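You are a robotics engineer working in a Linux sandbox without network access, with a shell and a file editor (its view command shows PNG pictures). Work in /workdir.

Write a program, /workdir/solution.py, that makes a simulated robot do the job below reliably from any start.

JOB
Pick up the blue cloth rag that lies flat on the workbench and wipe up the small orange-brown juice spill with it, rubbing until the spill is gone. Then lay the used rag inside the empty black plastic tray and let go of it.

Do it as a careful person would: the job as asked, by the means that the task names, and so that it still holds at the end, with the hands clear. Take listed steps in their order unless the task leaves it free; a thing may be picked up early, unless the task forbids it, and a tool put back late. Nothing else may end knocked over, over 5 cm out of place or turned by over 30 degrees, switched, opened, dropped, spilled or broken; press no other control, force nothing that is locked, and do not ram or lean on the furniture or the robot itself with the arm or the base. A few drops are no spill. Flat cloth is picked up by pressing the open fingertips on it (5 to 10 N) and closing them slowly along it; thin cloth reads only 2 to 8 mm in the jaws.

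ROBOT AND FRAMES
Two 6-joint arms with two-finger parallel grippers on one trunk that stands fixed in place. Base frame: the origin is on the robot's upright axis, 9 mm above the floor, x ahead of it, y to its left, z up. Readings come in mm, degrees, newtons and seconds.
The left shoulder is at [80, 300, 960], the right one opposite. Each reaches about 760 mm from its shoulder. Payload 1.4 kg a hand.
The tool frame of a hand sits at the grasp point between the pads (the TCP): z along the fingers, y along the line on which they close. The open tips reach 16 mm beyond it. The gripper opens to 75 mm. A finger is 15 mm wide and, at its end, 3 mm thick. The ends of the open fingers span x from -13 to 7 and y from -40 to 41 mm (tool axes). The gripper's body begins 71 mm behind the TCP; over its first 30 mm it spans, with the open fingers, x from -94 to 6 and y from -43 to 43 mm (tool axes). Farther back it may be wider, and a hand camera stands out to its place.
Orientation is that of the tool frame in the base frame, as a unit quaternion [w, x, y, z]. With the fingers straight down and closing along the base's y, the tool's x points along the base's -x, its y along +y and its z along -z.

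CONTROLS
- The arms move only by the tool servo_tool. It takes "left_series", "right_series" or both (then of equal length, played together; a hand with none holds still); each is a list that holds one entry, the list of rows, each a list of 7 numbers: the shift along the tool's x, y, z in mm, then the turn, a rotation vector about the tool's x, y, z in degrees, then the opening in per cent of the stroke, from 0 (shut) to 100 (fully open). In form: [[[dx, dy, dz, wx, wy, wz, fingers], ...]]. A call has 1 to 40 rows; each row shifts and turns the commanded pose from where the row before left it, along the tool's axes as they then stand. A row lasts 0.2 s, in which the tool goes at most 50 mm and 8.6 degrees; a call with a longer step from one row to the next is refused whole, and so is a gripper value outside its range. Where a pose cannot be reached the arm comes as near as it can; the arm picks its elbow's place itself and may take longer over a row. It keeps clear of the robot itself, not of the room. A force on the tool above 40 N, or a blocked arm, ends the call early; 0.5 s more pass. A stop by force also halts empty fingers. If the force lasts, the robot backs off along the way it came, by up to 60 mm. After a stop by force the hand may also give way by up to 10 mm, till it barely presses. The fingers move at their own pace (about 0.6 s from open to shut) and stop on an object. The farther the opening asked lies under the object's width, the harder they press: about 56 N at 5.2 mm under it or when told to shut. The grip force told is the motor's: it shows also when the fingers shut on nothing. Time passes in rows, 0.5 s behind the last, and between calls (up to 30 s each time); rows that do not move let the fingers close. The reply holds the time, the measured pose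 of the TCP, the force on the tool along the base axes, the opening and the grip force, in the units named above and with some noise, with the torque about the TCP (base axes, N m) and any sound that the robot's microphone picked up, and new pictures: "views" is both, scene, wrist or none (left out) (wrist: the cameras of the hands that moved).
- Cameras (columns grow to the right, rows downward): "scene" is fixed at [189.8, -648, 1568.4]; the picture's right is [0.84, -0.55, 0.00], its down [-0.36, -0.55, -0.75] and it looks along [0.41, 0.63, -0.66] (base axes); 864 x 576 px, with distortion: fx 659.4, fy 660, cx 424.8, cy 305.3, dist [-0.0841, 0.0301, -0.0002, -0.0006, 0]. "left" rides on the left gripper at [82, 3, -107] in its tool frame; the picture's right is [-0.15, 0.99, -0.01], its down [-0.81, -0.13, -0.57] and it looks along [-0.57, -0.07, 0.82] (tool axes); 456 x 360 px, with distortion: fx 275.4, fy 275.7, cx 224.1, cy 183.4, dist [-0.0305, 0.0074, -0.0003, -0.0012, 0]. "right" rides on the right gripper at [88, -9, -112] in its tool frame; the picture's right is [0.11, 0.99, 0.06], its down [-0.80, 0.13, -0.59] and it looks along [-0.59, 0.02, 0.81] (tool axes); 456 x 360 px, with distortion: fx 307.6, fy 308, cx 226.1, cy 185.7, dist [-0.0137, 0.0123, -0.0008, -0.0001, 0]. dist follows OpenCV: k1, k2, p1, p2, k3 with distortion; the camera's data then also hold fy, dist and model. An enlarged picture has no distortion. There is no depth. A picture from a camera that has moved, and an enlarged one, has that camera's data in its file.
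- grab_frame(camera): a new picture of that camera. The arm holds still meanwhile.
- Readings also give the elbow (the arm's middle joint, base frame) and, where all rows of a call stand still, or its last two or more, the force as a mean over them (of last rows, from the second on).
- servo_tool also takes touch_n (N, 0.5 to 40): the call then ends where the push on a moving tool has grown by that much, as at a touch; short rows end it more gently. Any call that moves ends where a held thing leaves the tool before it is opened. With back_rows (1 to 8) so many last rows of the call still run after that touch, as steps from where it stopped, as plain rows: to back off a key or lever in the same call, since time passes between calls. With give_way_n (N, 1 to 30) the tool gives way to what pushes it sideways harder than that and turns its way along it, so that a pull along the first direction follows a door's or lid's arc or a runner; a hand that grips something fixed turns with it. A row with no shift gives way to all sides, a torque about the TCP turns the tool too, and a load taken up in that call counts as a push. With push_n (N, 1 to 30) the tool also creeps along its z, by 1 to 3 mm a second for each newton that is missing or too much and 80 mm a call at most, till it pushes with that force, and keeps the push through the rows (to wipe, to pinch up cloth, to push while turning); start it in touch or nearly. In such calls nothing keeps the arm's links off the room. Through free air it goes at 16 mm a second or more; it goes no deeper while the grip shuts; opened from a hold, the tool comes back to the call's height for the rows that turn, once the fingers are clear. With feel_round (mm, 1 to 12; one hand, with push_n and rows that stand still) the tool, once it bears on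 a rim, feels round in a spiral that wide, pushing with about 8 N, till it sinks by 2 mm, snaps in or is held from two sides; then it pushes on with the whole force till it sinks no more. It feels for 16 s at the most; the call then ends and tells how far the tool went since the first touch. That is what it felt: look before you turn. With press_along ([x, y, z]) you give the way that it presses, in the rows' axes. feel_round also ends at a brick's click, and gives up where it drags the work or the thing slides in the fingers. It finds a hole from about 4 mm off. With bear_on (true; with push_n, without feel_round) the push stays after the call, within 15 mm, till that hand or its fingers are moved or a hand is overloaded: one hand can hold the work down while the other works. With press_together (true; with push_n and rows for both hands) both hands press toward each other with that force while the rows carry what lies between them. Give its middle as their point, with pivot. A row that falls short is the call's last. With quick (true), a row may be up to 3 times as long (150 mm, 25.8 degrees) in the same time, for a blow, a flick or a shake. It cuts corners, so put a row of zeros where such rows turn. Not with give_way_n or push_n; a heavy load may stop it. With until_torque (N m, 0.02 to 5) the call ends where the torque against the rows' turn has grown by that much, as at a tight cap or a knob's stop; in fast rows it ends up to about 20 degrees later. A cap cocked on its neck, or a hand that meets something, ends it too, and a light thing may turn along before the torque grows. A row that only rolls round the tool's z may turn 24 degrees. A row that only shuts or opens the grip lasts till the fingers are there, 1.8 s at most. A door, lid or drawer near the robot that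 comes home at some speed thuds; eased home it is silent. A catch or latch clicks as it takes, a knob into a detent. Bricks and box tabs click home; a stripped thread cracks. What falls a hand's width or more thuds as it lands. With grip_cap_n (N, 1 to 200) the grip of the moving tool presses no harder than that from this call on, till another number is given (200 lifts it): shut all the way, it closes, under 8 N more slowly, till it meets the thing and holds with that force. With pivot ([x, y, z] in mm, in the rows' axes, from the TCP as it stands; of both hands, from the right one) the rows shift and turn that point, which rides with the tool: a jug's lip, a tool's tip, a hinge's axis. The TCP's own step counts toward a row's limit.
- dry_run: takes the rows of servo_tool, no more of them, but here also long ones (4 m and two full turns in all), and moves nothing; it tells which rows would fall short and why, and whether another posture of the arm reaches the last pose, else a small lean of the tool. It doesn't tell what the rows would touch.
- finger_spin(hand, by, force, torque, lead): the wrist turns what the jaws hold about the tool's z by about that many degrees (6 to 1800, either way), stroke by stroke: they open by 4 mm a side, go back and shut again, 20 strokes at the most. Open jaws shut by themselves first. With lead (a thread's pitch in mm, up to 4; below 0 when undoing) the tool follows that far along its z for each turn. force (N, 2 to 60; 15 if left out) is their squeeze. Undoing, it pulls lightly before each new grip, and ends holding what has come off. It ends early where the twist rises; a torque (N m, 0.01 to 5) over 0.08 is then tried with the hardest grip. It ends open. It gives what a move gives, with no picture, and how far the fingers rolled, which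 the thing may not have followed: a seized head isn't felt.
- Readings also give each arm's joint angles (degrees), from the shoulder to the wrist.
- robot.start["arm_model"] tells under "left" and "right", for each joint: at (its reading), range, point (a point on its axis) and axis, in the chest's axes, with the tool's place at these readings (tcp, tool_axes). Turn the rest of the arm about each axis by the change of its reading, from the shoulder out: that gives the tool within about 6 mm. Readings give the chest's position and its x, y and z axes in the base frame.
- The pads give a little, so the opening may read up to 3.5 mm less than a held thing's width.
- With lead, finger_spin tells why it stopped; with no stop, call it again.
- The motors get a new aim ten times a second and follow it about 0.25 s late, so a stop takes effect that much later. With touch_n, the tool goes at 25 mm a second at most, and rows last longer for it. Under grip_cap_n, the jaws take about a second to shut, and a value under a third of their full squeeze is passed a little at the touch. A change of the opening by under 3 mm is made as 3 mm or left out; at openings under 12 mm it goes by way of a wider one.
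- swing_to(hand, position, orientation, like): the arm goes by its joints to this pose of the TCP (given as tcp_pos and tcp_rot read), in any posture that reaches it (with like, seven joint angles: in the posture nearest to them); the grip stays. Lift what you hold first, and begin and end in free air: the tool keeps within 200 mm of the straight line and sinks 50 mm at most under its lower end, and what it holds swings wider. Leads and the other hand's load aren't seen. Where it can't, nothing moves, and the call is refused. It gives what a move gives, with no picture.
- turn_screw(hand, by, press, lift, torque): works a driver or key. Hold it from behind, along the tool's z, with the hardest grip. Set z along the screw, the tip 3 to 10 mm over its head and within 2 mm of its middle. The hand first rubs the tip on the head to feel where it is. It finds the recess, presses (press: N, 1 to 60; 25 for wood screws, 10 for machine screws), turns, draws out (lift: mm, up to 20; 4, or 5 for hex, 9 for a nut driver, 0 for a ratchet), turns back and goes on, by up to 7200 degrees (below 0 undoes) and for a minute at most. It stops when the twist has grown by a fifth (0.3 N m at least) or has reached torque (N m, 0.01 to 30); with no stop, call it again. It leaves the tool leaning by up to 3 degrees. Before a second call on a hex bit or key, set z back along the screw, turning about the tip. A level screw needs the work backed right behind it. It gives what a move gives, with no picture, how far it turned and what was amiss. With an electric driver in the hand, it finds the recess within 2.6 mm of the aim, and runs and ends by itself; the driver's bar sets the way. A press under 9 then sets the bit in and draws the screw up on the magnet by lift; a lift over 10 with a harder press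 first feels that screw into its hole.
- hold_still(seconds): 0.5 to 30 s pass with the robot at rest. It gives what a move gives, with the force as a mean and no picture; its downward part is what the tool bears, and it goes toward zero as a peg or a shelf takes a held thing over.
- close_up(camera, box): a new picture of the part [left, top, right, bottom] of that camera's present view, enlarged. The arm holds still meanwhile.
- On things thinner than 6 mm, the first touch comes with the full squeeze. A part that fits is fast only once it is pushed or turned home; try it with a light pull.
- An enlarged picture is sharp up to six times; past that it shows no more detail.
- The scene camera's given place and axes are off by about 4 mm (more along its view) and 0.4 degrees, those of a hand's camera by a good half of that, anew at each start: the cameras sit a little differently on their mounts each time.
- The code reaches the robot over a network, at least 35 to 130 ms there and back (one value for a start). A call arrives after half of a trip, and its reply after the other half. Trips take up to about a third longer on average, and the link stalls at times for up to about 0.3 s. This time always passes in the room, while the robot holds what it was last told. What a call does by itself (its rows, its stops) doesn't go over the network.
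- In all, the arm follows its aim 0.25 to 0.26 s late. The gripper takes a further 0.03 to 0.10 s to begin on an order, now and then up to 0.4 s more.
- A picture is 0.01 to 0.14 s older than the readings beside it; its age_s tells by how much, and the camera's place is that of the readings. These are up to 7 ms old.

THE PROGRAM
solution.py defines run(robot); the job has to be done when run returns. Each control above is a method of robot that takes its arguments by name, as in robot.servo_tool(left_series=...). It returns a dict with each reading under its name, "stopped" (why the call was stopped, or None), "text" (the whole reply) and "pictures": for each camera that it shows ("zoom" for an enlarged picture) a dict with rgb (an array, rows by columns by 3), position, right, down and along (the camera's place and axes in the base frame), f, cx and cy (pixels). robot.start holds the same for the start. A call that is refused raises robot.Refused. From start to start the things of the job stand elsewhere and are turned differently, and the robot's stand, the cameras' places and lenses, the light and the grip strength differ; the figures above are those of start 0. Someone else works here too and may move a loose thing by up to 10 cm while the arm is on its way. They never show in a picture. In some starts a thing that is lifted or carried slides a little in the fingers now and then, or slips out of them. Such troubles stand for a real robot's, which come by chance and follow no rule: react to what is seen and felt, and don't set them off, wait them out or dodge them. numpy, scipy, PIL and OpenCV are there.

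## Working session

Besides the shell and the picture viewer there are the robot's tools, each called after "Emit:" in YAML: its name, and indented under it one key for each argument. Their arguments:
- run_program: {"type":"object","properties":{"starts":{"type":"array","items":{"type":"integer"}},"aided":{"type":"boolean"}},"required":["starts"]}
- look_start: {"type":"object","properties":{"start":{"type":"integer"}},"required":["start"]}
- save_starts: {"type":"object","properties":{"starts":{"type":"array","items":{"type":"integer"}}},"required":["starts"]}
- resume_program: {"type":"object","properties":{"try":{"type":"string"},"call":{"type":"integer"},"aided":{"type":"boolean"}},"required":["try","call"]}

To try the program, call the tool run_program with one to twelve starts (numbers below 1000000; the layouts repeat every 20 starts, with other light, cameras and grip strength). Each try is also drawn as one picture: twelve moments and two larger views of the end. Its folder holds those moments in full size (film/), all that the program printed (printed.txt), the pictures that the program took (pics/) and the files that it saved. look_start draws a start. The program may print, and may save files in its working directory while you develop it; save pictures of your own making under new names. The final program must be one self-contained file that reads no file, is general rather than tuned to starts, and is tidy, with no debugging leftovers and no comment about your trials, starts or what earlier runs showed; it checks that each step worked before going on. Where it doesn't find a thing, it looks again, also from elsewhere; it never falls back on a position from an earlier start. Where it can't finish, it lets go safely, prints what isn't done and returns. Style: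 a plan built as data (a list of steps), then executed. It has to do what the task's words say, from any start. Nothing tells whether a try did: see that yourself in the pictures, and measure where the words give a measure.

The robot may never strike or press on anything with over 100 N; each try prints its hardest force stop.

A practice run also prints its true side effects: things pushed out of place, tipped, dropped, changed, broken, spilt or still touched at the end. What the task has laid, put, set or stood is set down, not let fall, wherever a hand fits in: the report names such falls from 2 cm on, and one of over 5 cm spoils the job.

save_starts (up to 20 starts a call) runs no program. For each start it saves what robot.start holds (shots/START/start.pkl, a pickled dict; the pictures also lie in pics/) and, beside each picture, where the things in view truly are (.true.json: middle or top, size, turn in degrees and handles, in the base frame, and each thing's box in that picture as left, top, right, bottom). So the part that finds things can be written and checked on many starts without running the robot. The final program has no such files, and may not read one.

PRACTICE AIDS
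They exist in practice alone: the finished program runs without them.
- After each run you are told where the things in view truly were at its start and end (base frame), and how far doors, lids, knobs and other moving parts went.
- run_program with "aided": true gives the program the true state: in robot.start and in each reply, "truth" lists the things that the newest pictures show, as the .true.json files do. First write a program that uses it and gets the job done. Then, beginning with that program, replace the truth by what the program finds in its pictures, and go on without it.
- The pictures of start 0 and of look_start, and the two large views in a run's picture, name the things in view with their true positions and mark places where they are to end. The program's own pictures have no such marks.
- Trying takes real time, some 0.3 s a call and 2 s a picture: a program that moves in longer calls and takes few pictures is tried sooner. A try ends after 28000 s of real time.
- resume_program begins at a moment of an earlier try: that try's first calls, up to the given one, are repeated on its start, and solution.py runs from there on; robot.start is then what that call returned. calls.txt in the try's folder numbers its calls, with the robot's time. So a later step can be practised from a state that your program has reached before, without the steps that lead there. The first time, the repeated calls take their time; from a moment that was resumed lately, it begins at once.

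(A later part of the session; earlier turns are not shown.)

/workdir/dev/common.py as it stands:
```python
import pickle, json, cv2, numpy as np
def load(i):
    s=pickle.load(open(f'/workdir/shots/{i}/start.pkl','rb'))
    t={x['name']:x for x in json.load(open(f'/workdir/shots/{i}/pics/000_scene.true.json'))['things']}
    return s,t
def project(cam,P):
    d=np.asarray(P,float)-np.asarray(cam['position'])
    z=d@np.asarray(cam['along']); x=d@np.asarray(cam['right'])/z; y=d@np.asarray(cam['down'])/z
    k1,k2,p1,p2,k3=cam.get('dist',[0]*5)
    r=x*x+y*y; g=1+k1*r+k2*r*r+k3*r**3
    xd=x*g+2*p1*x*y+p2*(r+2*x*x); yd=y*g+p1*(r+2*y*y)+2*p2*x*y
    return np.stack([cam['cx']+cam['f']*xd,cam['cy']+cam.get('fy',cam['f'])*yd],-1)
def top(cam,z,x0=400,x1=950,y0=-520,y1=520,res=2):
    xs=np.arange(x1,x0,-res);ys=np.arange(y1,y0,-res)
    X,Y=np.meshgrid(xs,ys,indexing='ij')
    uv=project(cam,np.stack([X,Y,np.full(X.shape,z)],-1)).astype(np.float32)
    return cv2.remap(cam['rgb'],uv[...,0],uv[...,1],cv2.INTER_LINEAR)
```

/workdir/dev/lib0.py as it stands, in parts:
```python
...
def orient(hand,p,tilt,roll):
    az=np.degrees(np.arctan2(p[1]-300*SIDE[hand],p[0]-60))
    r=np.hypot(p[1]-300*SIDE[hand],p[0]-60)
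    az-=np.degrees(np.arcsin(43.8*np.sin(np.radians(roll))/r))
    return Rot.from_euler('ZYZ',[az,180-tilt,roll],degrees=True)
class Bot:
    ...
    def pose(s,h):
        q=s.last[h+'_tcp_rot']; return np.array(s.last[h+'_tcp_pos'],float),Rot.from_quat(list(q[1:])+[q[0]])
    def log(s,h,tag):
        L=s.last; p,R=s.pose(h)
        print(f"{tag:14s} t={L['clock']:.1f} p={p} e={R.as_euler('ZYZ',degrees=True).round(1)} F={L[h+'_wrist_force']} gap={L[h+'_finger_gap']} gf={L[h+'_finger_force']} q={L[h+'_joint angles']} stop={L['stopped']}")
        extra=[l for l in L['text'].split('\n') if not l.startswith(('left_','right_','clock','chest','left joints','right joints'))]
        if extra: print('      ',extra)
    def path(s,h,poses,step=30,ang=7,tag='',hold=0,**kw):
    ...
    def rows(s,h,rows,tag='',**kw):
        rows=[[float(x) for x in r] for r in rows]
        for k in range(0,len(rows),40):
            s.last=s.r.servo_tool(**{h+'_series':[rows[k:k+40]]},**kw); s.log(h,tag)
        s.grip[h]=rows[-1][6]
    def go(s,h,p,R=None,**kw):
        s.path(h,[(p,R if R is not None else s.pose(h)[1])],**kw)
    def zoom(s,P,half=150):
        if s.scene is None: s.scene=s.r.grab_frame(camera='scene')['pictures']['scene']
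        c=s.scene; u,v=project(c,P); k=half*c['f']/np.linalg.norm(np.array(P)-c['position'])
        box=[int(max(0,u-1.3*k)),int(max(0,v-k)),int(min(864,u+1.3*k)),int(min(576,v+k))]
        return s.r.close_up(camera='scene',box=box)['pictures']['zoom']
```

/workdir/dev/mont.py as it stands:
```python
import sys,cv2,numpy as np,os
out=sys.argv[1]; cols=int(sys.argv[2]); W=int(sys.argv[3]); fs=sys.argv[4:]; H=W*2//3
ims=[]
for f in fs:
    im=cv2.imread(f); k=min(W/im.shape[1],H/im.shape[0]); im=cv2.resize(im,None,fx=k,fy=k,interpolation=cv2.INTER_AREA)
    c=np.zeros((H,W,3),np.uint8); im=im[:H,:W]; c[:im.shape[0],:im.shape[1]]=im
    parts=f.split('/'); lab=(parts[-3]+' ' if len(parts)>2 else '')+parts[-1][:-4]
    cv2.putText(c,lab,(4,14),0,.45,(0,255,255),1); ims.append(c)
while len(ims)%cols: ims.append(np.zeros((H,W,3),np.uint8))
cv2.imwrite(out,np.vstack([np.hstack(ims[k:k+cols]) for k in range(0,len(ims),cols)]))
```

```bash
cd /workdir && python3 -c "
import sys; sys.path.insert(0,'dev')
from common import *
ims=[]
for i in range(20,80):
    s,t=load(i); s0,t0=load(i%20)
    c=s['pictures']['scene']
    z=t0['primer tray']['foot_top_z'][0]
    im=top(c,z,res=4)[:,:,::-1].copy()
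    cv2.putText(im,str(i),(5,20),0,.6,(0,255,255),2)
    ims.append(im)
    if i<44: print(i,c['position'].round(),t.get('shop rag',{}).get('centre'),t0['shop rag']['centre'],t.get('primer tray',{}).get('centre'),t0['primer tray']['centre'],t.get('primer tray',{}).get('size'))
cv2.imwrite('dev/tops.png',np.vstack([np.hstack(ims[6*k:6*k+6]) for k in range(10)]))
"
```

```text
20 [ 163. -544. 1651.] [609.0, 203.0, 874.0] [609.0, 203.0, 874.0] [705.0, -299.0, 889.0] [705.0, -299.0, 889.0] [200.0, 150.0, 35.0]
21 [ 176. -700. 1947.] [595.0, 272.0, 879.0] [595.0, 272.0, 879.0] [784.0, -167.0, 893.0] [784.0, -167.0, 893.0] [200.0, 150.0, 35.0]
22 [ 151. -613. 1616.] [627.0, 191.0, 891.0] [627.0, 191.0, 891.0] [695.0, -294.0, 905.0] [695.0, -294.0, 905.0] [200.0, 150.0, 35.0]
23 [ 315.  471. 1718.] [640.0, 201.0, 881.0] [640.0, 201.0, 881.0] [630.0, -245.0, 896.0] [630.0, -245.0, 896.0] [200.0, 150.0, 35.0]
24 [  71. -509. 1702.] [622.0, 168.0, 886.0] [622.0, 168.0, 886.0] [661.0, -352.0, 900.0] [661.0, -352.0, 900.0] [200.0, 150.0, 35.0]
25 [ 661. -668. 1631.] [573.0, 192.0, 886.0] [573.0, 192.0, 886.0] [545.0, -293.0, 900.0] [545.0, -293.0, 900.0] [200.0, 150.0, 35.0]
26 [ 114.  552. 1508.] [596.0, 285.0, 887.0] [596.0, 285.0, 887.0] [724.0, -204.0, 902.0] [724.0, -204.0, 902.0] [200.0, 150.0, 35.0]
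27 [1510.  254. 1643.] [547.0, 192.0, 892.0] [547.0, 192.0, 892.0] [592.0, -305.0, 906.0] [592.0, -305.0, 906.0] [200.0, 150.0, 35.0]
28 [ 613. -716. 1489.] [585.0, 222.0, 881.0] [585.0, 222.0, 881.0] [672.0, -202.0, 895.0] [672.0, -202.0, 895.0] [200.0, 150.0, 35.0]
29 [1089.  -23. 1686.] [621.0, 195.0, 874.0] [621.0, 195.0, 874.0] [575.0, -285.0, 889.0] [575.0, -285.0, 889.0] [200.0, 150.0, 35.0]
30 [1288. -202. 1470.] [585.0, 306.0, 884.0] [585.0, 306.0, 884.0] [684.0, -210.0, 898.0] [684.0, -210.0, 898.0] [200.0, 150.0, 35.0]
31 [ 539. -610. 1648.] [580.0, 293.0, 879.0] [580.0, 293.0, 879.0] [745.0, -199.0, 893.0] [745.0, -199.0, 893.0] [200.0, 150.0, 35.0]
32 [ 252. -554. 1670.] [576.0, 225.0, 886.0] [576.0, 225.0, 886.0] [700.0, -240.0, 901.0] [700.0, -240.0, 901.0] [200.0, 150.0, 35.0]
33 [1143. -141. 1581.] [553.0, 259.0, 882.0] [553.0, 259.0, 882.0] [583.0, -229.0, 896.0] [583.0, -229.0, 896.0] [200.0, 150.0, 35.0]
34 [ 880. -490. 1761.] [602.0, 213.0, 889.0] [602.0, 213.0, 889.0] [610.0, -316.0, 904.0] [610.0, -316.0, 904.0] [200.0, 150.0, 35.0]
35 [ 875. -632. 1603.] [609.0, 227.0, 884.0] [609.0, 227.0, 884.0] [656.0, -263.0, 899.0] [656.0, -263.0, 899.0] [200.0, 150.0, 35.0]
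36 [ 880.  535. 1546.] [587.0, 191.0, 892.0] [587.0, 191.0, 892.0] [575.0, -207.0, 906.0] [575.0, -207.0, 906.0] [200.0, 150.0, 35.0]
37 [1185. -338. 1481.] [585.0, 240.0, 888.0] [585.0, 240.0, 888.0] [585.0, -246.0, 903.0] [585.0, -246.0, 903.0] [200.0, 150.0, 35.0]
38 [1007.  750. 1799.] [587.0, 231.0, 883.0] [587.0, 231.0, 883.0] [565.0, -150.0, 897.0] [565.0, -150.0, 897.0] [200.0, 150.0, 35.0]
39 [-173. -849. 1688.] [604.0, 149.0, 879.0] [604.0, 149.0, 879.0] [545.0, -303.0, 893.0] [545.0, -303.0, 893.0] [200.0, 150.0, 35.0]
40 [ 626.  629. 1617.] [609.0, 203.0, 874.0] [609.0, 203.0, 874.0] [705.0, -299.0, 889.0] [705.0, -299.0, 889.0] [200.0, 150.0, 35.0]
41 [1089. -301. 1717.] [595.0, 272.0, 879.0] [595.0, 272.0, 879.0] [784.0, -167.0, 893.0] [784.0, -167.0, 893.0] [200.0, 150.0, 35.0]
42 [ 264.  485. 1703.] [627.0, 191.0, 891.0] [627.0, 191.0, 891.0] [695.0, -294.0, 905.0] [695.0, -294.0, 905.0] [200.0, 150.0, 35.0]
43 [1156.  221. 1647.] [640.0, 201.0, 881.0] [640.0, 201.0, 881.0] [630.0, -245.0, 896.0] [630.0, -245.0, 896.0] [200.0, 150.0, 35.0]
```

View /workdir/dev/tops.png

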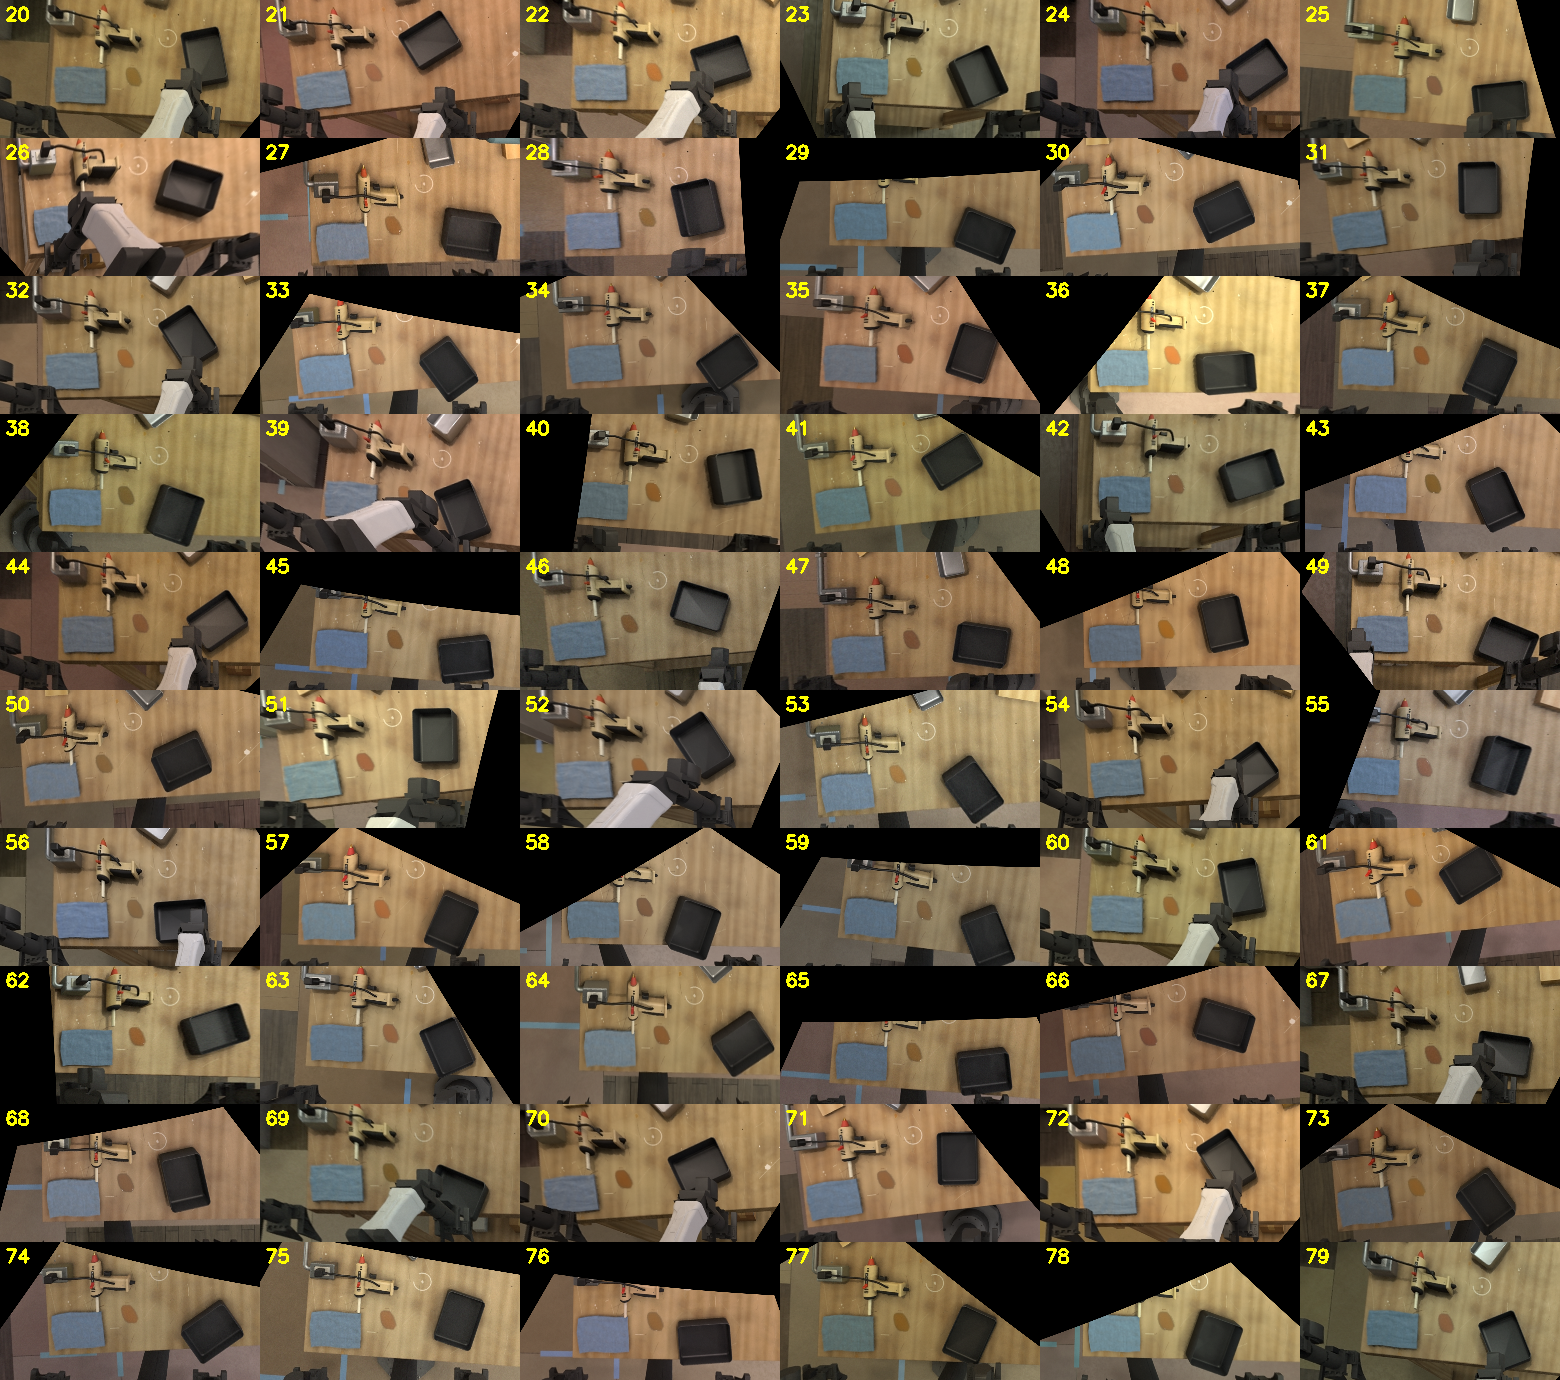

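```bash
cd /workdir && cat dev/lib0.py > solution.py; cat >> solution.py <<'EOF'
def run(robot):
    b=Bot(robot); h='left'
    z=879; spot=np.array([575,-20,z]); tray=np.array([583,-229,z])
    def rag():
        t=[x for x in robot.grab_frame(camera='scene')['truth'] if x['name']=='shop rag'][0]; print(t); return t
    p,R=b.pose(h)
    b.go(h,[620,-10,p[2]+22],tag='slide',step=20)
    b.go(h,[spot[0],spot[1],b.pose(h)[0][2]],tag='slide',step=20)
    b.rows(h,[[0]*6+[40]],'open')
    b.zoom(spot+[0,0,30])
    p,R=b.pose(h)
    q=np.array([450,250,1020])
    b.path(h,[(p+[-30,20,80],R),(q,orient(h,q,30,0))],tag='retreat',step=35,ang=8.5)
    b.zoom(spot+[0,0,30])
    g=np.array(rag()['centre']); g[2]=z
    h='right'
    p,R0=b.pose(h); R=orient(h,g,32,0)
    b.path(h,[(p+[0,0,100],R0),(g+[-10,-5,90],R),(g+[0,0,10],R)],tag='down',step=30)
    b.go(h,b.pose(h)[0]+[0,0,-25],b.pose(h)[1],tag='press',step=10,views='wrist')
    b.zoom(spot+[0,0,30])
    b.rows(h,[[0,0,0.2,0,0,0,f] for f in np.linspace(92,0,12)]+[[0]*7],'close',views='wrist')
    b.zoom(spot+[0,0,30])
    q=g+[-10,-5,190]
    b.go(h,q,orient(h,q,42,0),tag='lift',step=25,views='wrist')
    b.zoom(spot+[0,0,90]); rag()
    q=tray+[0,0,160]
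    b.go(h,q,orient(h,q,32,0),tag='carry',step=35)
    b.zoom(tray+[0,0,80])
    q=tray+[10,0,40]
    b.go(h,q,orient(h,q,27,0),tag='lower',step=15)
    b.zoom(tray+[0,0,30])
    b.rows(h,[[0]*6+[60]],'open')
    p,R=b.pose(h)
    b.path(h,[(p+[-20,0,80],R),(p+[-150,-80,100],R)],tag='retreat')
    b.zoom(tray); rag()
EOF
```

```text
(no output)
```

Emit:
resume_program:
  try: "003_start13"
  call: 21
  aided: true

```text
start 13: the program ran to its end; ended at 63 s after 24 calls; force stops 0; side effects: none; picture: runs/008_start13/film.png
truly, at the start (base frame, mm): shop rag middle [553.0, 259.0, 882.0], its own corners [[495.0, 150.0, 882.0], [632.0, 168.0, 882.0], [608.0, 363.0, 882.0], [471.0, 345.0, 884.0]], 100% lying open; primer tray middle [583.0, -229.0, 896.0], turned -144.0 degrees; glue gun switch middle [758.0, 185.0, 932.0], turned to -25.0 degrees (shut -25.0, open 25.0); glue gun plug middle [786.0, 334.0, 929.0], turned 5.0 degrees; hot glue gun middle [763.0, 121.0, 901.0], turned 5.0 degrees; glue gun cord middle [775.0, 166.0, 923.0]; glue gun trigger middle [792.0, 140.0, 901.0], slid to -0.0 (shut 0.0, open 12.0)
truly, at the end (base frame, mm): shop rag middle [589.0, -10.0, 890.0], its own corners [[552.0, 48.0, 886.0], [544.0, 19.0, 881.0], [570.0, -56.0, 882.0], [658.0, 49.0, 884.0]], 45% lying open; primer tray middle [583.0, -229.0, 896.0], turned -144.0 degrees; glue gun switch middle [758.0, 185.0, 932.0], turned to -25.0 degrees (shut -25.0, open 25.0); glue gun cord middle [775.0, 166.0, 923.0]; hot glue gun middle [763.0, 121.0, 901.0], turned 5.0 degrees; glue gun plug middle [786.0, 334.0, 929.0], turned 5.0 degrees; glue gun trigger middle [792.0, 140.0, 901.0], slid to -0.0 (shut 0.0, open 12.0)
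truly, parts that move: glue gun switch turns from -25 (shut) to 25 (open) degrees: -25 at the start, -25 to -25 on the way, -25 at the end; glue gun trigger slides from 0 (shut) to 12 (open) mm: -0 at the start, -0 to -0 on the way, -0 at the end
        t=48.4 p=[547.6 -62.4 970.5] e=[ 27.  153.3   3.6] F=[-4.3, -3.5, -1.3] gap=74.9 gf=0.0 q=[25.6, 58.7, 0.0, 19.7, 74.9, 89.3, 2.3] stop=None
       ["right hand out of reach, approached as far as the arm can: row 15 (row 15: the arm can't take that pose from this posture; short by 30.0 mm and 3.0 degrees)"]
      target [589. -10. 889.] err [-41.4 -52.4  81.5]
press          t=49.7 p=[546.9 -62.7 938.4] e=[ 27.1 154.2   3.6] F=[11.4, 5.0, 1.4] gap=74.9 gf=0.1 q=[25.6, 52.8, 0.0, 38.5, 63.0, 89.3, 2.3] stop=None
      target [547.6 -62.4 945.5] err [-0.7 -0.3 -7.1]
close          t=53.2 p=[549.7 -62.5 943. ] e=[ 26.3 153.1   2.6] F=[1.2, -0.9, -0.3] gap=0.0 gf=41.5 q=[25.6, 52.5, 0.0, 38.4, 62.4, 89.5, 2.0] stop=None
lift           t=54.5 p=[560.3 -47.  989. ] e=[ 27.2 147.4   2.1] F=[-4.9, -2.5, -0.7] gap=0.0 gf=42.2 q=[26.6, 57.5, 0.0, 19.6, 70.2, 89.6, 1.6] stop=None
       ["right hand out of reach, approached as far as the arm can: row 3 (row 3: the arm can't take that pose from this posture; short by 19.0 mm and 2.0 degrees)"]
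      target [ 579.  -15. 1069.] err [-18.7 -32.  -80. ]
{'name': 'shop rag', 'centre': [589.0, -10.0, 890.0], 'corners': [[552.0, 48.0, 886.0], [540.0, -50.0, 882.0], [595.0, -86.0, 890.0], [662.0, 41.0, 889.0]], 'top_z': 911.0, 'own_corners': [[552.0, 48.0, 886.0], [544.0, 19.0, 881.0], [570.0, -56.0, 882.0], [658.0, 49.0, 884.0]], 'lies_open': 0.45}
carry          t=56.4 p=[ 579.8 -226.6 1044.7] e=[  7.9 147.3  -0.2] F=[-0.9, 0.5, -0.1] gap=0.0 gf=41.6 q=[8.1, 51.7, 0.0, 16.4, 79.2, 90.0, -0.1] stop=None
      target [ 583. -229. 1039.] err [-3.2  2.4  5.7]
lower          t=58.8 p=[ 593.2 -228.9  923. ] e=[  7.3 153.   -0.5] F=[0.3, 0.3, 2.0] gap=0.0 gf=41.9 q=[7.7, 48.2, 0.0, 50.9, 54.0, 90.2, -0.1] stop=None
      target [ 593. -229.  919.] err [0.2 0.1 4. ]
open           t=60.0 p=[ 592.8 -229.6  917.7] e=[  7.  153.5  -0.5] F=[-5.5, -0.6, -1.3] gap=45.6 gf=0.0 q=[7.6, 48.6, 0.0, 51.1, 53.8, 90.2, 0.0] stop=None
retreat        t=62.4 p=[ 444.6 -310.5 1014.1] e=[  6.6 154.5  -0.8] F=[2.6, 0.8, 1.7] gap=45.6 gf=0.1 q=[-2.2, 11.3, 0.0, 85.4, 58.2, 86.2, -8.8] stop=None
      target [ 442.8 -309.6 1017.7] err [ 1.8 -0.9 -3.6]
{'name': 'shop rag', 'centre': [589.0, -10.0, 890.0], 'corners': [[552.0, 48.0, 886.0], [540.0, -50.0, 882.0], [595.0, -86.0, 890.0], [662.0, 41.0, 889.0]], 'top_z': 911.0, 'own_corners': [[552.0, 48.0, 886.0], [544.0, 19.0, 881.0], [570.0, -56.0, 882.0], [658.0, 49.0, 884.0]], 'lies_open': 0.45}
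```

```bash
cd /workdir; P=$(ls -d runs/* | tail -1)/pics; head -c 2500 $P/../printed.txt; python3 dev/mont.py dev/m.png 4 430 $(ls $P/*.png | grep -v scene| tail -12)
```

```text
slide          t=39.1 p=[619.   -3.2 902.3] e=[-27.5 140.4  70.8] F=[-8.5, 6.4, -1.0] gap=6.7 gf=24.5 q=[33.0, 58.1, 0.0, 46.2, 36.1, 93.5, -66.6] stop=None
      target [620.  -10.  920.3] err [ -1.    6.8 -18. ]
slide          t=40.3 p=[580.2 -20.6 900.6] e=[-27.  140.   71.2] F=[8.6, -5.6, 0.7] gap=6.7 gf=24.2 q=[37.1, 50.6, 0.0, 60.8, 29.1, 96.5, -63.5] stop=None
      target [575.  -20.  902.3] err [ 5.2 -0.6 -1.7]
open           t=41.2 p=[582.7 -21.6 904.4] e=[-26.6 139.3  71.6] F=[4.0, -0.9, 1.1] gap=29.5 gf=0.0 q=[37.1, 50.7, 0.0, 60.2, 28.9, 96.8, -63.6] stop=None
retreat        t=44.7 p=[ 450.4  250.8 1017.1] e=[ -6.5 152.7   1.6] F=[0.7, -1.0, -1.5] gap=29.8 gf=0.1 q=[7.5, 11.4, 0.0, 85.0, 56.2, 90.5, -0.8] stop=None
      target [ 450.  250. 1020.] err [ 0.4  0.8 -2.9]
{'name': 'shop rag', 'centre': [589.0, -10.0, 890.0], 'corners': [[552.0, 48.0, 886.0], [540.0, -50.0, 882.0], [595.0, -86.0, 890.0], [662.0, 41.0, 889.0]], 'top_z': 911.0, 'own_corners': [[552.0, 48.0, 886.0], [544.0, 19.0, 881.0], [570.0, -56.0, 882.0], [658.0, 49.0, 884.0]], 'lies_open': 0.45}
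down           t=48.4 p=[547.6 -62.4 970.5] e=[ 27.  153.3   3.6] F=[-4.3, -3.5, -1.3] gap=74.9 gf=0.0 q=[25.6, 58.7, 0.0, 19.7, 74.9, 89.3, 2.3] stop=None
       ["right hand out of reach, approached as far as the arm can: row 15 (row 15: the arm can't take that pose from this posture; short by 30.0 mm and 3.0 degrees)"]
      target [589. -10. 889.] err [-41.4 -52.4  81.5]
press          t=49.7 p=[546.9 -62.7 938.4] e=[ 27.1 154.2   3.6] F=[11.4, 5.0, 1.4] gap=74.9 gf=0.1 q=[25.6, 52.8, 0.0, 38.5, 63.0, 89.3, 2.3] stop=None
      target [547.6 -62.4 945.5] err [-0.7 -0.3 -7.1]
close          t=53.2 p=[549.7 -62.5 943. ] e=[ 26.3 153.1   2.6] F=[1.2, -0.9, -0.3] gap=0.0 gf=41.5 q=[25.6, 52.5, 0.0, 38.4, 62.4, 89.5, 2.0] stop=None
lift           t=54.5 p=[560.3 -47.  989. ] e=[ 27.2 147.4   2.1] F=[-4.9, -2.5, -0.7] gap=0.0 gf=42.2 q=[26.6, 57.5, 0.0, 19.6, 70.2, 89.6, 1.6] stop=None
       ["right hand out of reach, approached as far as the arm can: row 3 (row 3: the arm can't take that pose from this posture; short by 19.0 mm and 2.0 degrees)"]
      target [ 579.  -15. 1069.] err [-18.7 -32.  -80. ]
{'name': 'shop rag', 'centre': [589.0, -10.0, 890.0], 'corners': [[552.0, 48.0, 886.0], [540.0, -50.0, 882.0], [595.0, -86.0, 890.0], [662.0, 41.0, 889.0]], 'top_z': 911.0, 'own_corners': [[552.0, 48.0, 886.0], [544.0, 19.0, 881.0], [570.0, -56.0, 882.0], [658.0, 49.0, 884.0]], 'lies_open'
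```

View /workdir/dev/m.png

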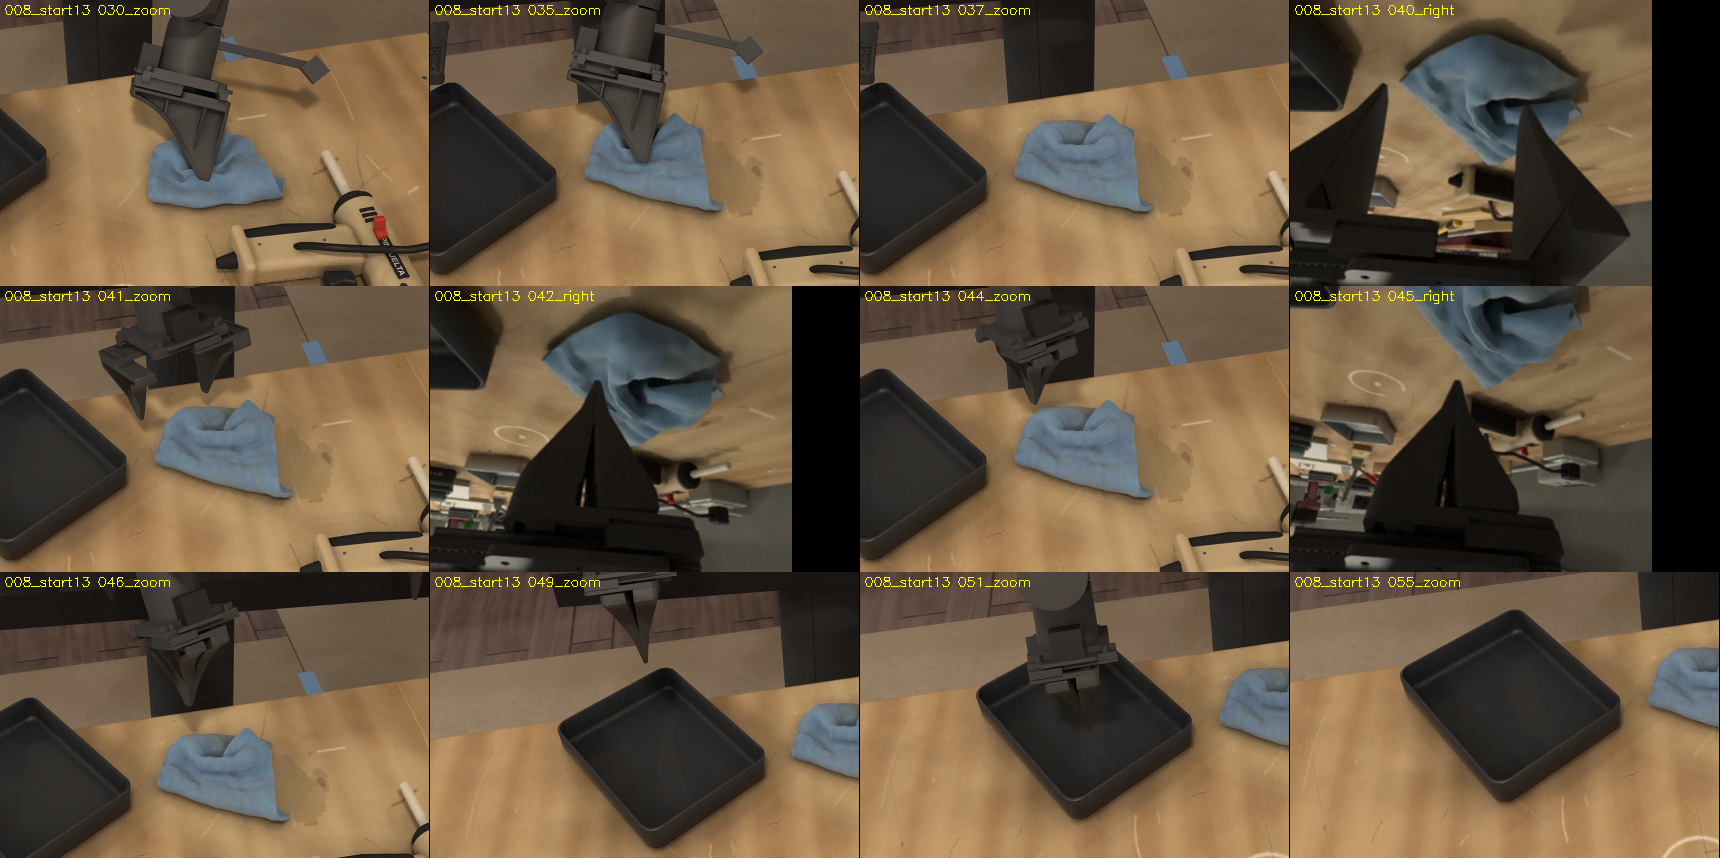

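```bash
cd /workdir && cat >> dev/common.py <<'EOF'
def truth(i):
    _,t=load(i%20)
    c=np.array(t['shop rag']['own_corners']); ex=c[1]-c[0]; ex[2]=0; ex/=np.linalg.norm(ex); ey=np.cross([0,0,1],ex)
    rag=np.array(t['shop rag']['centre']); z=t['primer tray']['foot_top_z'][0]
    sp=rag+ex*37-ey*208; sp[2]=z
    return dict(rag=rag,spill=sp,z=z,tray=np.array(t['primer tray']['centre']),yaw=t['primer tray']['yaw'],ex=ex,ey=ey)
EOF
cat > dev/stats.py <<'EOF'
import sys; sys.path.insert(0,'dev')
from common import *
np.set_printoptions(precision=2,suppress=True,linewidth=200)
A=[]
for i in range(80):
    s,_=load(i); T=truth(i); c=s['pictures']['scene']
    def col(P,r,ring=0):
        g=np.random.default_rng(0); a=g.uniform(0,6.28,400); rr=ring+r*np.sqrt(g.uniform(0,1,400))
        uv=project(c,P+np.stack([rr*np.cos(a),rr*np.sin(a),0*a],-1)).round().astype(int)
        uv=np.clip(uv,0,[863,575])
        return np.log(np.median(c['rgb'][uv[:,1],uv[:,0]],0)+4)
    f=lambda x:np.array([x[1],x[2]-x[0],x[1]-x[0]])
    rag=col(T['rag'],50); be=col(T['spill'],20,48); sp=col(T['spill'],12); tr=col(T['tray'],50); arm=col(np.array([320,-300,1170.]),10)
    row=np.r_[f(be),f(rag),f(tr),f(arm),sp-be]
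    if i not in (26,39,52,6): A.append(row)
    if i%3==0 or np.linalg.norm(sp-be)<.33: print(i,'bench',f(be),'rag',f(rag),'tray',f(tr),'arm',f(arm),'spill-b',sp-be)
A=np.array(A)
for n,v in dict(bench=A[:,1],rag=A[:,4],tray=A[:,7],ragbench=A[:,4]-A[:,1],ragtray=A[:,4]-A[:,7],traybench=A[:,7]-A[:,1],traylum=A[:,6]-A[:,0],spR=A[:,12],spG=A[:,13],spB=A[:,14],spBR=A[:,14]-A[:,12],spGR=A[:,13]-A[:,12]).items(): print(n,np.percentile(v,[0,5,50,95,100]))
EOF
python3 dev/stats.py
```

```text
0 bench [ 4.83 -0.45 -0.14] rag [4.74 0.19 0.1 ] tray [ 3.98 -0.07 -0.05] arm [ 5.03 -0.07 -0.03] spill-b [-0.21 -0.39 -0.88]
3 bench [ 4.84 -0.58 -0.28] rag [ 4.73  0.08 -0.01] tray [ 3.83 -0.23 -0.16] arm [ 5.25 -0.09 -0.11] spill-b [-0.12 -0.33 -0.43]
6 bench [ 4.89 -0.45 -0.11] rag [4.67 0.29 0.22] tray [ 4.22 -0.02  0.05] arm [ 4.65 -0.22 -0.03] spill-b [-0.06 -0.31 -0.66]
9 bench [ 4.9  -0.67 -0.16] rag [4.66 0.23 0.16] tray [ 3.66 -0.11 -0.03] arm [ 5.12 -0.16 -0.03] spill-b [-0.03 -0.34 -0.59]
12 bench [ 4.81 -0.58 -0.29] rag [4.72 0.12 0.03] tray [ 3.91 -0.17 -0.13] arm [ 5.05 -0.04 -0.09] spill-b [-0.18 -0.28 -0.57]
15 bench [ 4.81 -0.57 -0.24] rag [4.69 0.24 0.11] tray [ 3.9  -0.12 -0.09] arm [ 5.34 -0.1  -0.08] spill-b [-0.2  -0.29 -0.45]
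18 bench [ 5.04 -0.65 -0.24] rag [4.8  0.15 0.07] tray [ 3.85 -0.16 -0.12] arm [ 5.08 -0.22 -0.12] spill-b [-0.3  -0.45 -0.51]
21 bench [ 4.96 -0.61 -0.28] rag [4.87 0.16 0.07] tray [ 4.25 -0.2  -0.12] arm [ 5.23 -0.11 -0.09] spill-b [-0.13 -0.26 -0.28]
24 bench [ 4.86 -0.56 -0.25] rag [4.69 0.25 0.09] tray [ 4.32 -0.12 -0.08] arm [ 5.08  0.03 -0.05] spill-b [-0.24 -0.5  -0.67]
27 bench [ 5.04 -0.59 -0.23] rag [4.88 0.13 0.05] tray [ 4.13 -0.17 -0.11] arm [ 4.74 -0.31 -0.14] spill-b [-0.18 -0.37 -0.61]
30 bench [ 5.07 -0.5  -0.19] rag [4.99 0.28 0.17] tray [3.91 0.   0.  ] arm [ 5.33 -0.06 -0.03] spill-b [-0.27 -0.46 -0.51]
33 bench [ 5.12 -0.5  -0.19] rag [4.98 0.28 0.15] tray [ 3.91 -0.02 -0.02] arm [ 5.38 -0.08 -0.05] spill-b [-0.14 -0.31 -0.38]
36 bench [ 5.37 -0.57 -0.12] rag [5.14 0.2  0.16] tray [ 4.26 -0.12  0.  ] arm [ 4.99 -0.3  -0.08] spill-b [-0.   -0.34 -0.59]
39 bench [ 4.93 -0.51 -0.24] rag [4.85 0.15 0.06] tray [ 4.06 -0.1  -0.07] arm [ 5.31 -0.13 -0.09] spill-b [-0.06 -0.22 -0.39]
42 bench [ 4.96 -0.42 -0.09] rag [4.71 0.32 0.22] tray [ 4.33 -0.03  0.05] arm [ 4.56 -0.11  0.01] spill-b [-0.2  -0.45 -0.57]
45 bench [ 4.97 -0.44 -0.15] rag [4.74 0.36 0.16] tray [3.78 0.05 0.02] arm [ 5.22 -0.05 -0.05] spill-b [-0.24 -0.44 -0.67]
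48 bench [ 4.95 -0.66 -0.25] rag [4.69 0.21 0.11] tray [ 3.95 -0.18 -0.07] arm [ 4.65 -0.3  -0.13] spill-b [-0.09 -0.28 -0.88]
51 bench [ 5.18 -0.48 -0.14] rag [5.04 0.14 0.15] tray [ 4.39 -0.12  0.  ] arm [ 5.32 -0.05  0.03] spill-b [-0.18 -0.48 -0.57]
54 bench [ 4.95 -0.6  -0.18] rag [4.78 0.21 0.13] tray [ 4.33 -0.16 -0.05] arm [ 5.2  -0.12 -0.04] spill-b [-0.19 -0.43 -0.62]
57 bench [ 5.   -0.55 -0.2 ] rag [4.9  0.21 0.14] tray [ 3.78 -0.11 -0.07] arm [ 5.28 -0.15 -0.07] spill-b [-0.02 -0.3  -0.5 ]
60 bench [ 5.02 -0.52 -0.09] rag [4.87 0.24 0.18] tray [ 4.16 -0.07  0.03] arm [ 5.12 -0.11  0.01] spill-b [-0.09 -0.34 -0.61]
63 bench [ 5.   -0.45 -0.14] rag [4.79 0.29 0.15] tray [3.87 0.   0.  ] arm [ 5.32 -0.02 -0.01] spill-b [-0.13 -0.36 -0.47]
66 bench [ 4.8  -0.57 -0.24] rag [4.62 0.2  0.09] tray [ 3.81 -0.11 -0.09] arm [ 4.66 -0.21 -0.12] spill-b [-0.24 -0.46 -0.43]
69 bench [ 4.89 -0.47 -0.14] rag [4.81 0.28 0.2 ] tray [ 4.01 -0.04  0.04] arm [5.08 0.01 0.04] spill-b [-0.27 -0.38 -0.76]
72 bench [ 5.09 -0.66 -0.22] rag [4.93 0.13 0.1 ] tray [ 4.36 -0.22 -0.09] arm [ 5.32 -0.12 -0.06] spill-b [-0.19 -0.38 -0.89]
75 bench [ 5.12 -0.45 -0.13] rag [4.89 0.23 0.15] tray [ 3.99 -0.06 -0.02] arm [ 5.36 -0.12 -0.03] spill-b [-0.16 -0.36 -0.49]
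78 bench [ 5.11 -0.48 -0.11] rag [4.96 0.26 0.2 ] tray [ 3.95 -0.04  0.04] arm [ 4.68 -0.21 -0.05] spill-b [-0.18 -0.34 -0.56]
bench [-0.71 -0.66 -0.53 -0.42 -0.26]
rag [0.04 0.1  0.23 0.34 0.39]
tray [-0.26 -0.21 -0.08  0.    0.09]
ragbench [0.62 0.65 0.75 0.86 0.9 ]
ragtray [0.25 0.26 0.31 0.37 0.39]
traybench [0.34 0.36 0.43 0.51 0.56]
traylum [-1.24 -1.21 -1.01 -0.6  -0.43]
spR [-0.31 -0.29 -0.18 -0.03  0.01]
spG [-0.51 -0.48 -0.36 -0.26 -0.2 ]
spB [-0.99 -0.88 -0.58 -0.37 -0.28]
spBR [-0.94 -0.68 -0.39 -0.19 -0.09]
spGR [-0.34 -0.3  -0.19 -0.1  -0.09]
```

```bash
cd /workdir && mkdir -p dev/parts && cat > dev/parts/a_arm.py <<'EOF'
"""Wipe a juice spill off the workbench with the blue rag, then lay the rag in the black tray.

Lengths are in mm and angles in degrees, in the base frame. A hand's pose is given by the place
of its fingertips, its lean (outward from straight down) and its roll about the fingers.
"""
from collections import namedtuple

import cv2
import numpy as np
from scipy import ndimage, optimize
from scipy.spatial.transform import Rotation

UP = np.array([0.0, 0.0, 1.0])
OTHER = {"left": "right", "right": "left"}

# The robot's build.
ARM_BASE = {"left": np.array([60.0, 300.0, 960.0]), "right": np.array([60.0, -300.0, 960.0])}
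SHOULDER_OFFSET, UPPER_ARM, FOREARM, WRIST_LINK = 20.0, 264.0, 252.3, 74.0
LONGEST_SPAN = 505.0                        # shoulder to wrist, with the elbow still bent
SHARPEST_WRIST = 96.0                       # bend between forearm and hand
HAND_TO_TIP = np.array([41.0, 0.0, 182.4])  # tool axes
TCP_TO_TIP = np.array([-3.0, 0.0, 16.0])    # tool axes
ROW_TURN, CALL_ROWS = 8.0, 40
EMPTY_GAP = 1.2                             # jaws that read less hold no cloth

Pose = namedtuple("Pose", "tip lean roll")


class Setback(Exception):
    """A step did not work out; the plan may try it again."""


def unit(vector):
    return vector / max(np.linalg.norm(vector), 1e-9)


def at(place, height):
    return np.array([place[0], place[1], height], float)


def outward(hand, place):
    """The level direction from an arm's base to a place."""
    return unit(at(place, 0) - at(ARM_BASE[hand], 0))


# ---------------------------------------------------------------- arm geometry

def tool_rotation(hand, pose):
    """The tool's orientation when the hand leans in the plane of its arm."""
    dx, dy = (pose.tip - ARM_BASE[hand])[:2]
    aside = HAND_TO_TIP[0] * np.sin(np.radians(pose.roll))
    heading = np.degrees(np.arctan2(dy, dx) - np.arcsin(aside / np.hypot(dx, dy)))
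    return Rotation.from_euler("ZYZ", [heading, 180 - pose.lean, pose.roll], degrees=True)


def least_lean(hand, tip, roll):
    """The smallest lean at which the fingertips reach a place; infinite if none does."""
    leans = np.arange(0.0, 90.0, 0.5)
    sin, cos = np.sin(np.radians(leans)), np.cos(np.radians(leans))
    dx, dy, dz = tip - ARM_BASE[hand]
    inward, aside = HAND_TO_TIP[0] * np.cos(np.radians(roll)), HAND_TO_TIP[0] * np.sin(np.radians(roll))
    length = HAND_TO_TIP[2] + WRIST_LINK
    out = np.sqrt(dx * dx + dy * dy - aside * aside) - SHOULDER_OFFSET - length * sin + inward * cos
    up = dz + length * cos + inward * sin
    span = np.hypot(out, up)
    forearm = np.degrees(np.arctan2(up, out) - np.arccos(np.minimum(span / (UPPER_ARM + FOREARM), 1)))
    reaches = (span <= LONGEST_SPAN) & (90 - leans + forearm <= SHARPEST_WRIST)
    return leans[reaches][0] if reaches.any() else np.inf


def reaching(hand, tip, lean=0.0, roll=0.0):
    """The pose at that place, leaning further only if the reach calls for it."""
    least = least_lean(hand, tip, roll)
    if np.isinf(least):
        raise Setback(f"the {hand} hand cannot reach {np.round(tip)}")
    return Pose(tip, max(lean, least), roll)


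def arm_spheres(hand, tip, rotation):
    """Spheres (x, y, z, radius) that cover an arm, for telling what it hides."""
    palm = tip - rotation.apply(HAND_TO_TIP)
    wrist = palm - rotation.apply([0, 0, WRIST_LINK])
    shoulder = ARM_BASE[hand] + SHOULDER_OFFSET * outward(hand, palm)
    along = unit(wrist - shoulder)
    bend = np.arccos(min(np.linalg.norm(wrist - shoulder) / (UPPER_ARM + FOREARM), 1))
    elbow = shoulder + UPPER_ARM * (np.cos(bend) * along + np.sin(bend) * unit(UP - along[2] * along))

    def on_tool(*offset):
        return tip + rotation.apply(offset)

    links = [(shoulder, elbow, 55, 68), (elbow, wrist, 68, 52), (wrist, on_tool(-41, 0, -120), 52, 42),
             (palm, on_tool(-100, 0, -182), 45, 45), (on_tool(-41, 0, -135), on_tool(88, 0, -126), 16, 24)]
    for side in (-1, 1):
        links += [(on_tool(-65, 45 * side, -95), on_tool(-15, 45 * side, -95), 36, 36),
                  (on_tool(-25, 35 * side, -70), on_tool(0, 25 * side, -5), 40, 22)]
    return np.vstack([np.linspace([*a, ra], [*b, rb], 9) for a, b, ra, rb in links])


def hidden(eye, points, spheres):
    """Which of the points lie behind one of the spheres, seen from the eye."""
    rays = (points - eye).astype(np.float32)
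    rays /= np.linalg.norm(rays, axis=-1, keepdims=True)
    covered = np.zeros(points.shape[:-1], bool)
    for *centre, radius in spheres:
        offset = centre - eye
        distance = np.linalg.norm(offset)
        if distance > 1.5 * radius:
            covered |= rays @ (offset / distance).astype(np.float32) > np.sqrt(1 - (radius / distance) ** 2)
    return covered


class Arm:
    """Moves one arm and keeps track of its commanded pose, which the soft joints trail."""

    def __init__(self, robot, hand):
        self.robot, self.hand, self.reading = robot, hand, robot.start
        self.opening = self.gap / 0.75 if self.gap > 15 else 0.0
        self.adopt_reading()

    @property
    def rotation(self):
        return Rotation.from_quat(np.roll(self.reading[self.hand + "_tcp_rot"], -1))

    @property
    def tip(self):
        return self.reading[self.hand + "_tcp_pos"] + self.rotation.apply(TCP_TO_TIP)

    @property
    def gap(self):
        return self.reading[self.hand + "_finger_gap"]

    @property
    def holding(self):
        return self.opening == 0 and self.gap > EMPTY_GAP

    def adopt_reading(self):
        """Take the measured pose as the commanded one."""
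        axes = self.rotation.as_matrix()
        out = outward(self.hand, self.tip - axes @ HAND_TO_TIP)
        aside = np.cross(UP, out)
        lean = np.degrees(np.arctan2(axes[:, 2] @ out, -axes[2, 2]))
        roll = np.degrees(np.arctan2(axes[:, 0] @ aside, axes[:, 1] @ aside))
        self.aim, self.aim_rotation = Pose(self.tip, lean, roll), self.rotation

    def play(self, rows):
        """Run rows; tell whether they all ran. Losing the rag on the way is a setback."""
        for first in range(0, len(rows), CALL_ROWS):
            part = np.array(rows[first:first + CALL_ROWS], float)
            part[:, 6] = np.clip(part[:, 6], 0, 100)
            held = self.holding and not part[:, 6].any()
            self.reading = self.robot.servo_tool(**{self.hand + "_series": [part.tolist()]})
            self.opening = part[-1, 6]
            cut_short = bool(self.reading["stopped"]) or "out of reach" in self.reading["text"]
            if cut_short:
                self.adopt_reading()
            if held and not self.holding:
                raise Setback("the rag slipped out of the fingers")
            if cut_short:
                return False
        return True

    def rows_along(self, goals, step):
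        """Rows that lead from the commanded pose through the goals, and the pose where they end."""
        rows, pose, rotation = [], self.aim, self.aim_rotation
        for goal in goals:
            start, goal = pose, reaching(self.hand, *goal)
            turn = np.degrees((rotation.inv() * tool_rotation(self.hand, goal)).magnitude())
            count = int(max(np.linalg.norm(goal.tip - start.tip) / step, turn / (ROW_TURN - 1))) + 1
            for share in np.arange(1, count + 1) / count:
                tcp = pose.tip - rotation.apply(TCP_TO_TIP)
                pose = reaching(self.hand, *(a + share * (b - a) for a, b in zip(start, goal)))
                target = tool_rotation(self.hand, pose)
                shift = pose.tip - target.apply(TCP_TO_TIP) - tcp
                twist = (rotation.inv() * target).as_rotvec(degrees=True)
                parts = int(np.linalg.norm(twist) / ROW_TURN) + 1
                for _ in range(parts):
                    rows.append([*rotation.inv().apply(shift / parts), *(twist / parts), self.opening])
                    rotation = rotation * Rotation.from_rotvec(twist / parts, degrees=True)
        return rows, pose, rotation

    def follow(self, *goals, step=30.0):
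        """Lead the commanded pose through the goals, whatever the hand bears on."""
        rows, self.aim, self.aim_rotation = self.rows_along(goals, step)
        if not self.play(rows):
            raise Setback(f"the {self.hand} arm was stopped on its way")

    def travel(self, *goals, step=35.0):
        """Go through the goals to a pose in free air and make sure that the hand got there."""
        for _ in range(3):
            self.follow(*goals, step=step)
            if np.linalg.norm(self.tip - self.aim.tip) < 18:
                return
            self.adopt_reading()
            goals = goals[-1:]
        raise Setback(f"the {self.hand} hand does not get to its place")

    def set_fingers(self, opening, rows=1):
        """Open or shut the fingers evenly over that many rows. The hand creeps by a hair
        meanwhile, so that the fingers run on without a halt at each row."""
        steps = np.linspace(self.opening, opening, rows + 1)[1:]
        creep = [0.1 * (-1) ** index for index in range(rows - 1)] + [0.0]
        self.play([[0, 0, dz, 0, 0, 0, value] for dz, value in zip(creep, steps)])
EOF
cat > dev/parts/z_debug.py <<'EOF'


import pickle as _pickle
np.set_printoptions(suppress=True, precision=1)
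class _Spy:
    def __init__(s, robot):
        s._r = robot; s.start = robot.start; s.Refused = robot.Refused; s.n = 0
    def __getattr__(s, name):
        f = getattr(s._r, name)
        def g(**kw):
            out = f(**kw); s.n += 1
            if out.get('pictures'): print(f"#{s.n} t={out.get('clock')} {name} {kw.get('camera')} {kw.get('box','')}")
            return out
        return g
_play = Arm.play
def _logplay(s, rows):
    import inspect
    aim = s.aim
    try:
        return _play(s, rows)
    finally:
        L = s.reading; h = s.hand
        who = '<'.join(f.function for f in inspect.stack()[1:5] if f.function not in ('follow','run','_run','execute'))
        print(f"#{s.robot.n} t={L['clock']:.1f} {h[0]} {who} n={len(rows)} aim={aim.tip} {aim.lean:.0f}/{aim.roll:.0f} off={s.tip-aim.tip} lean={np.degrees(np.arccos(-s.rotation.as_matrix()[2,2])):.0f} F={L[h+'_wrist_force']} gap={s.gap} gf={L[h+'_finger_force']} j4={L[h+'_joint angles'][3]:.0f}" + (f" STOP {L['stopped']}" if L['stopped'] else ''))
        extra = [l for l in L['text'].split('\n') if not l.startswith(('left_','right_','clock','chest','left joints','right joints'))]
        if extra: print('      ', extra)
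Arm.play = _logplay
EOF
cat dev/parts/a_arm.py dev/parts/z_debug.py > solution.py; sed -n '/^def project/,/^def orient/p' dev/lib0.py | head -n -1 >> solution.py; cat >> solution.py <<'EOF'
def run(robot):
    robot=_Spy(robot)
    c=robot.grab_frame(camera='scene')['pictures']['scene']
    def zoom(P,half=150):
        u,v=project(c,P); k=half*c['f']/np.linalg.norm(np.array(P)-c['position'])
        robot.close_up(camera='scene',box=[int(max(0,u-1.3*k)),int(max(0,v-k)),int(min(864,u+1.3*k)),int(min(576,v+k))])
    def rag():
        t=[x for x in robot.grab_frame(camera='right')['truth'] if x['name']=='shop rag']; print(t); return t
    z=879; tray=np.array([583,-229,z]); g=np.array([583,-12,z],float)
    a=Arm(robot,'right')
    a.travel(Pose(a.tip+90*UP,10,0),Pose(g+70*UP,0,0))
    L=least_lean('right',g,0)
    a.follow(Pose(g-10*UP,L,0),step=15)
    a.follow(Pose(g-30*UP-8*outward('right',g),L-3,0),step=10)
    zoom(g+30*UP); rag()
    a.set_fingers(0,13)
    zoom(g+30*UP); rag()
    a.travel(Pose(g+190*UP-20*outward('right',g),L,0),step=25)
    zoom(g+100*UP); rag()
    a.travel(Pose(tray+170*UP,30,0))
    zoom(tray+80*UP)
    a.follow(Pose(tray+25*UP,25,0),step=15)
    zoom(tray+30*UP)
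    a.set_fingers(60)
    a.travel(Pose(tray+[-20,0,110],25,0),Pose(tray+[-150,-80,130],25,0))
    zoom(tray); rag()
EOF
grep -n . runs/008_start13/calls.txt | sed -n 20,32p
```

```text
20:20 37.7 s servo_tool
21:21 37.7 s close_up
22:22 39.1 s servo_tool
23:23 40.3 s servo_tool
24:24 41.2 s servo_tool
25:25 41.3 s grab_frame
26:26 41.4 s close_up
27:27 44.7 s servo_tool
28:28 44.8 s close_up
29:29 44.8 s grab_frame
30:30 48.4 s servo_tool
31:31 49.7 s servo_tool
32:32 49.8 s close_up
```

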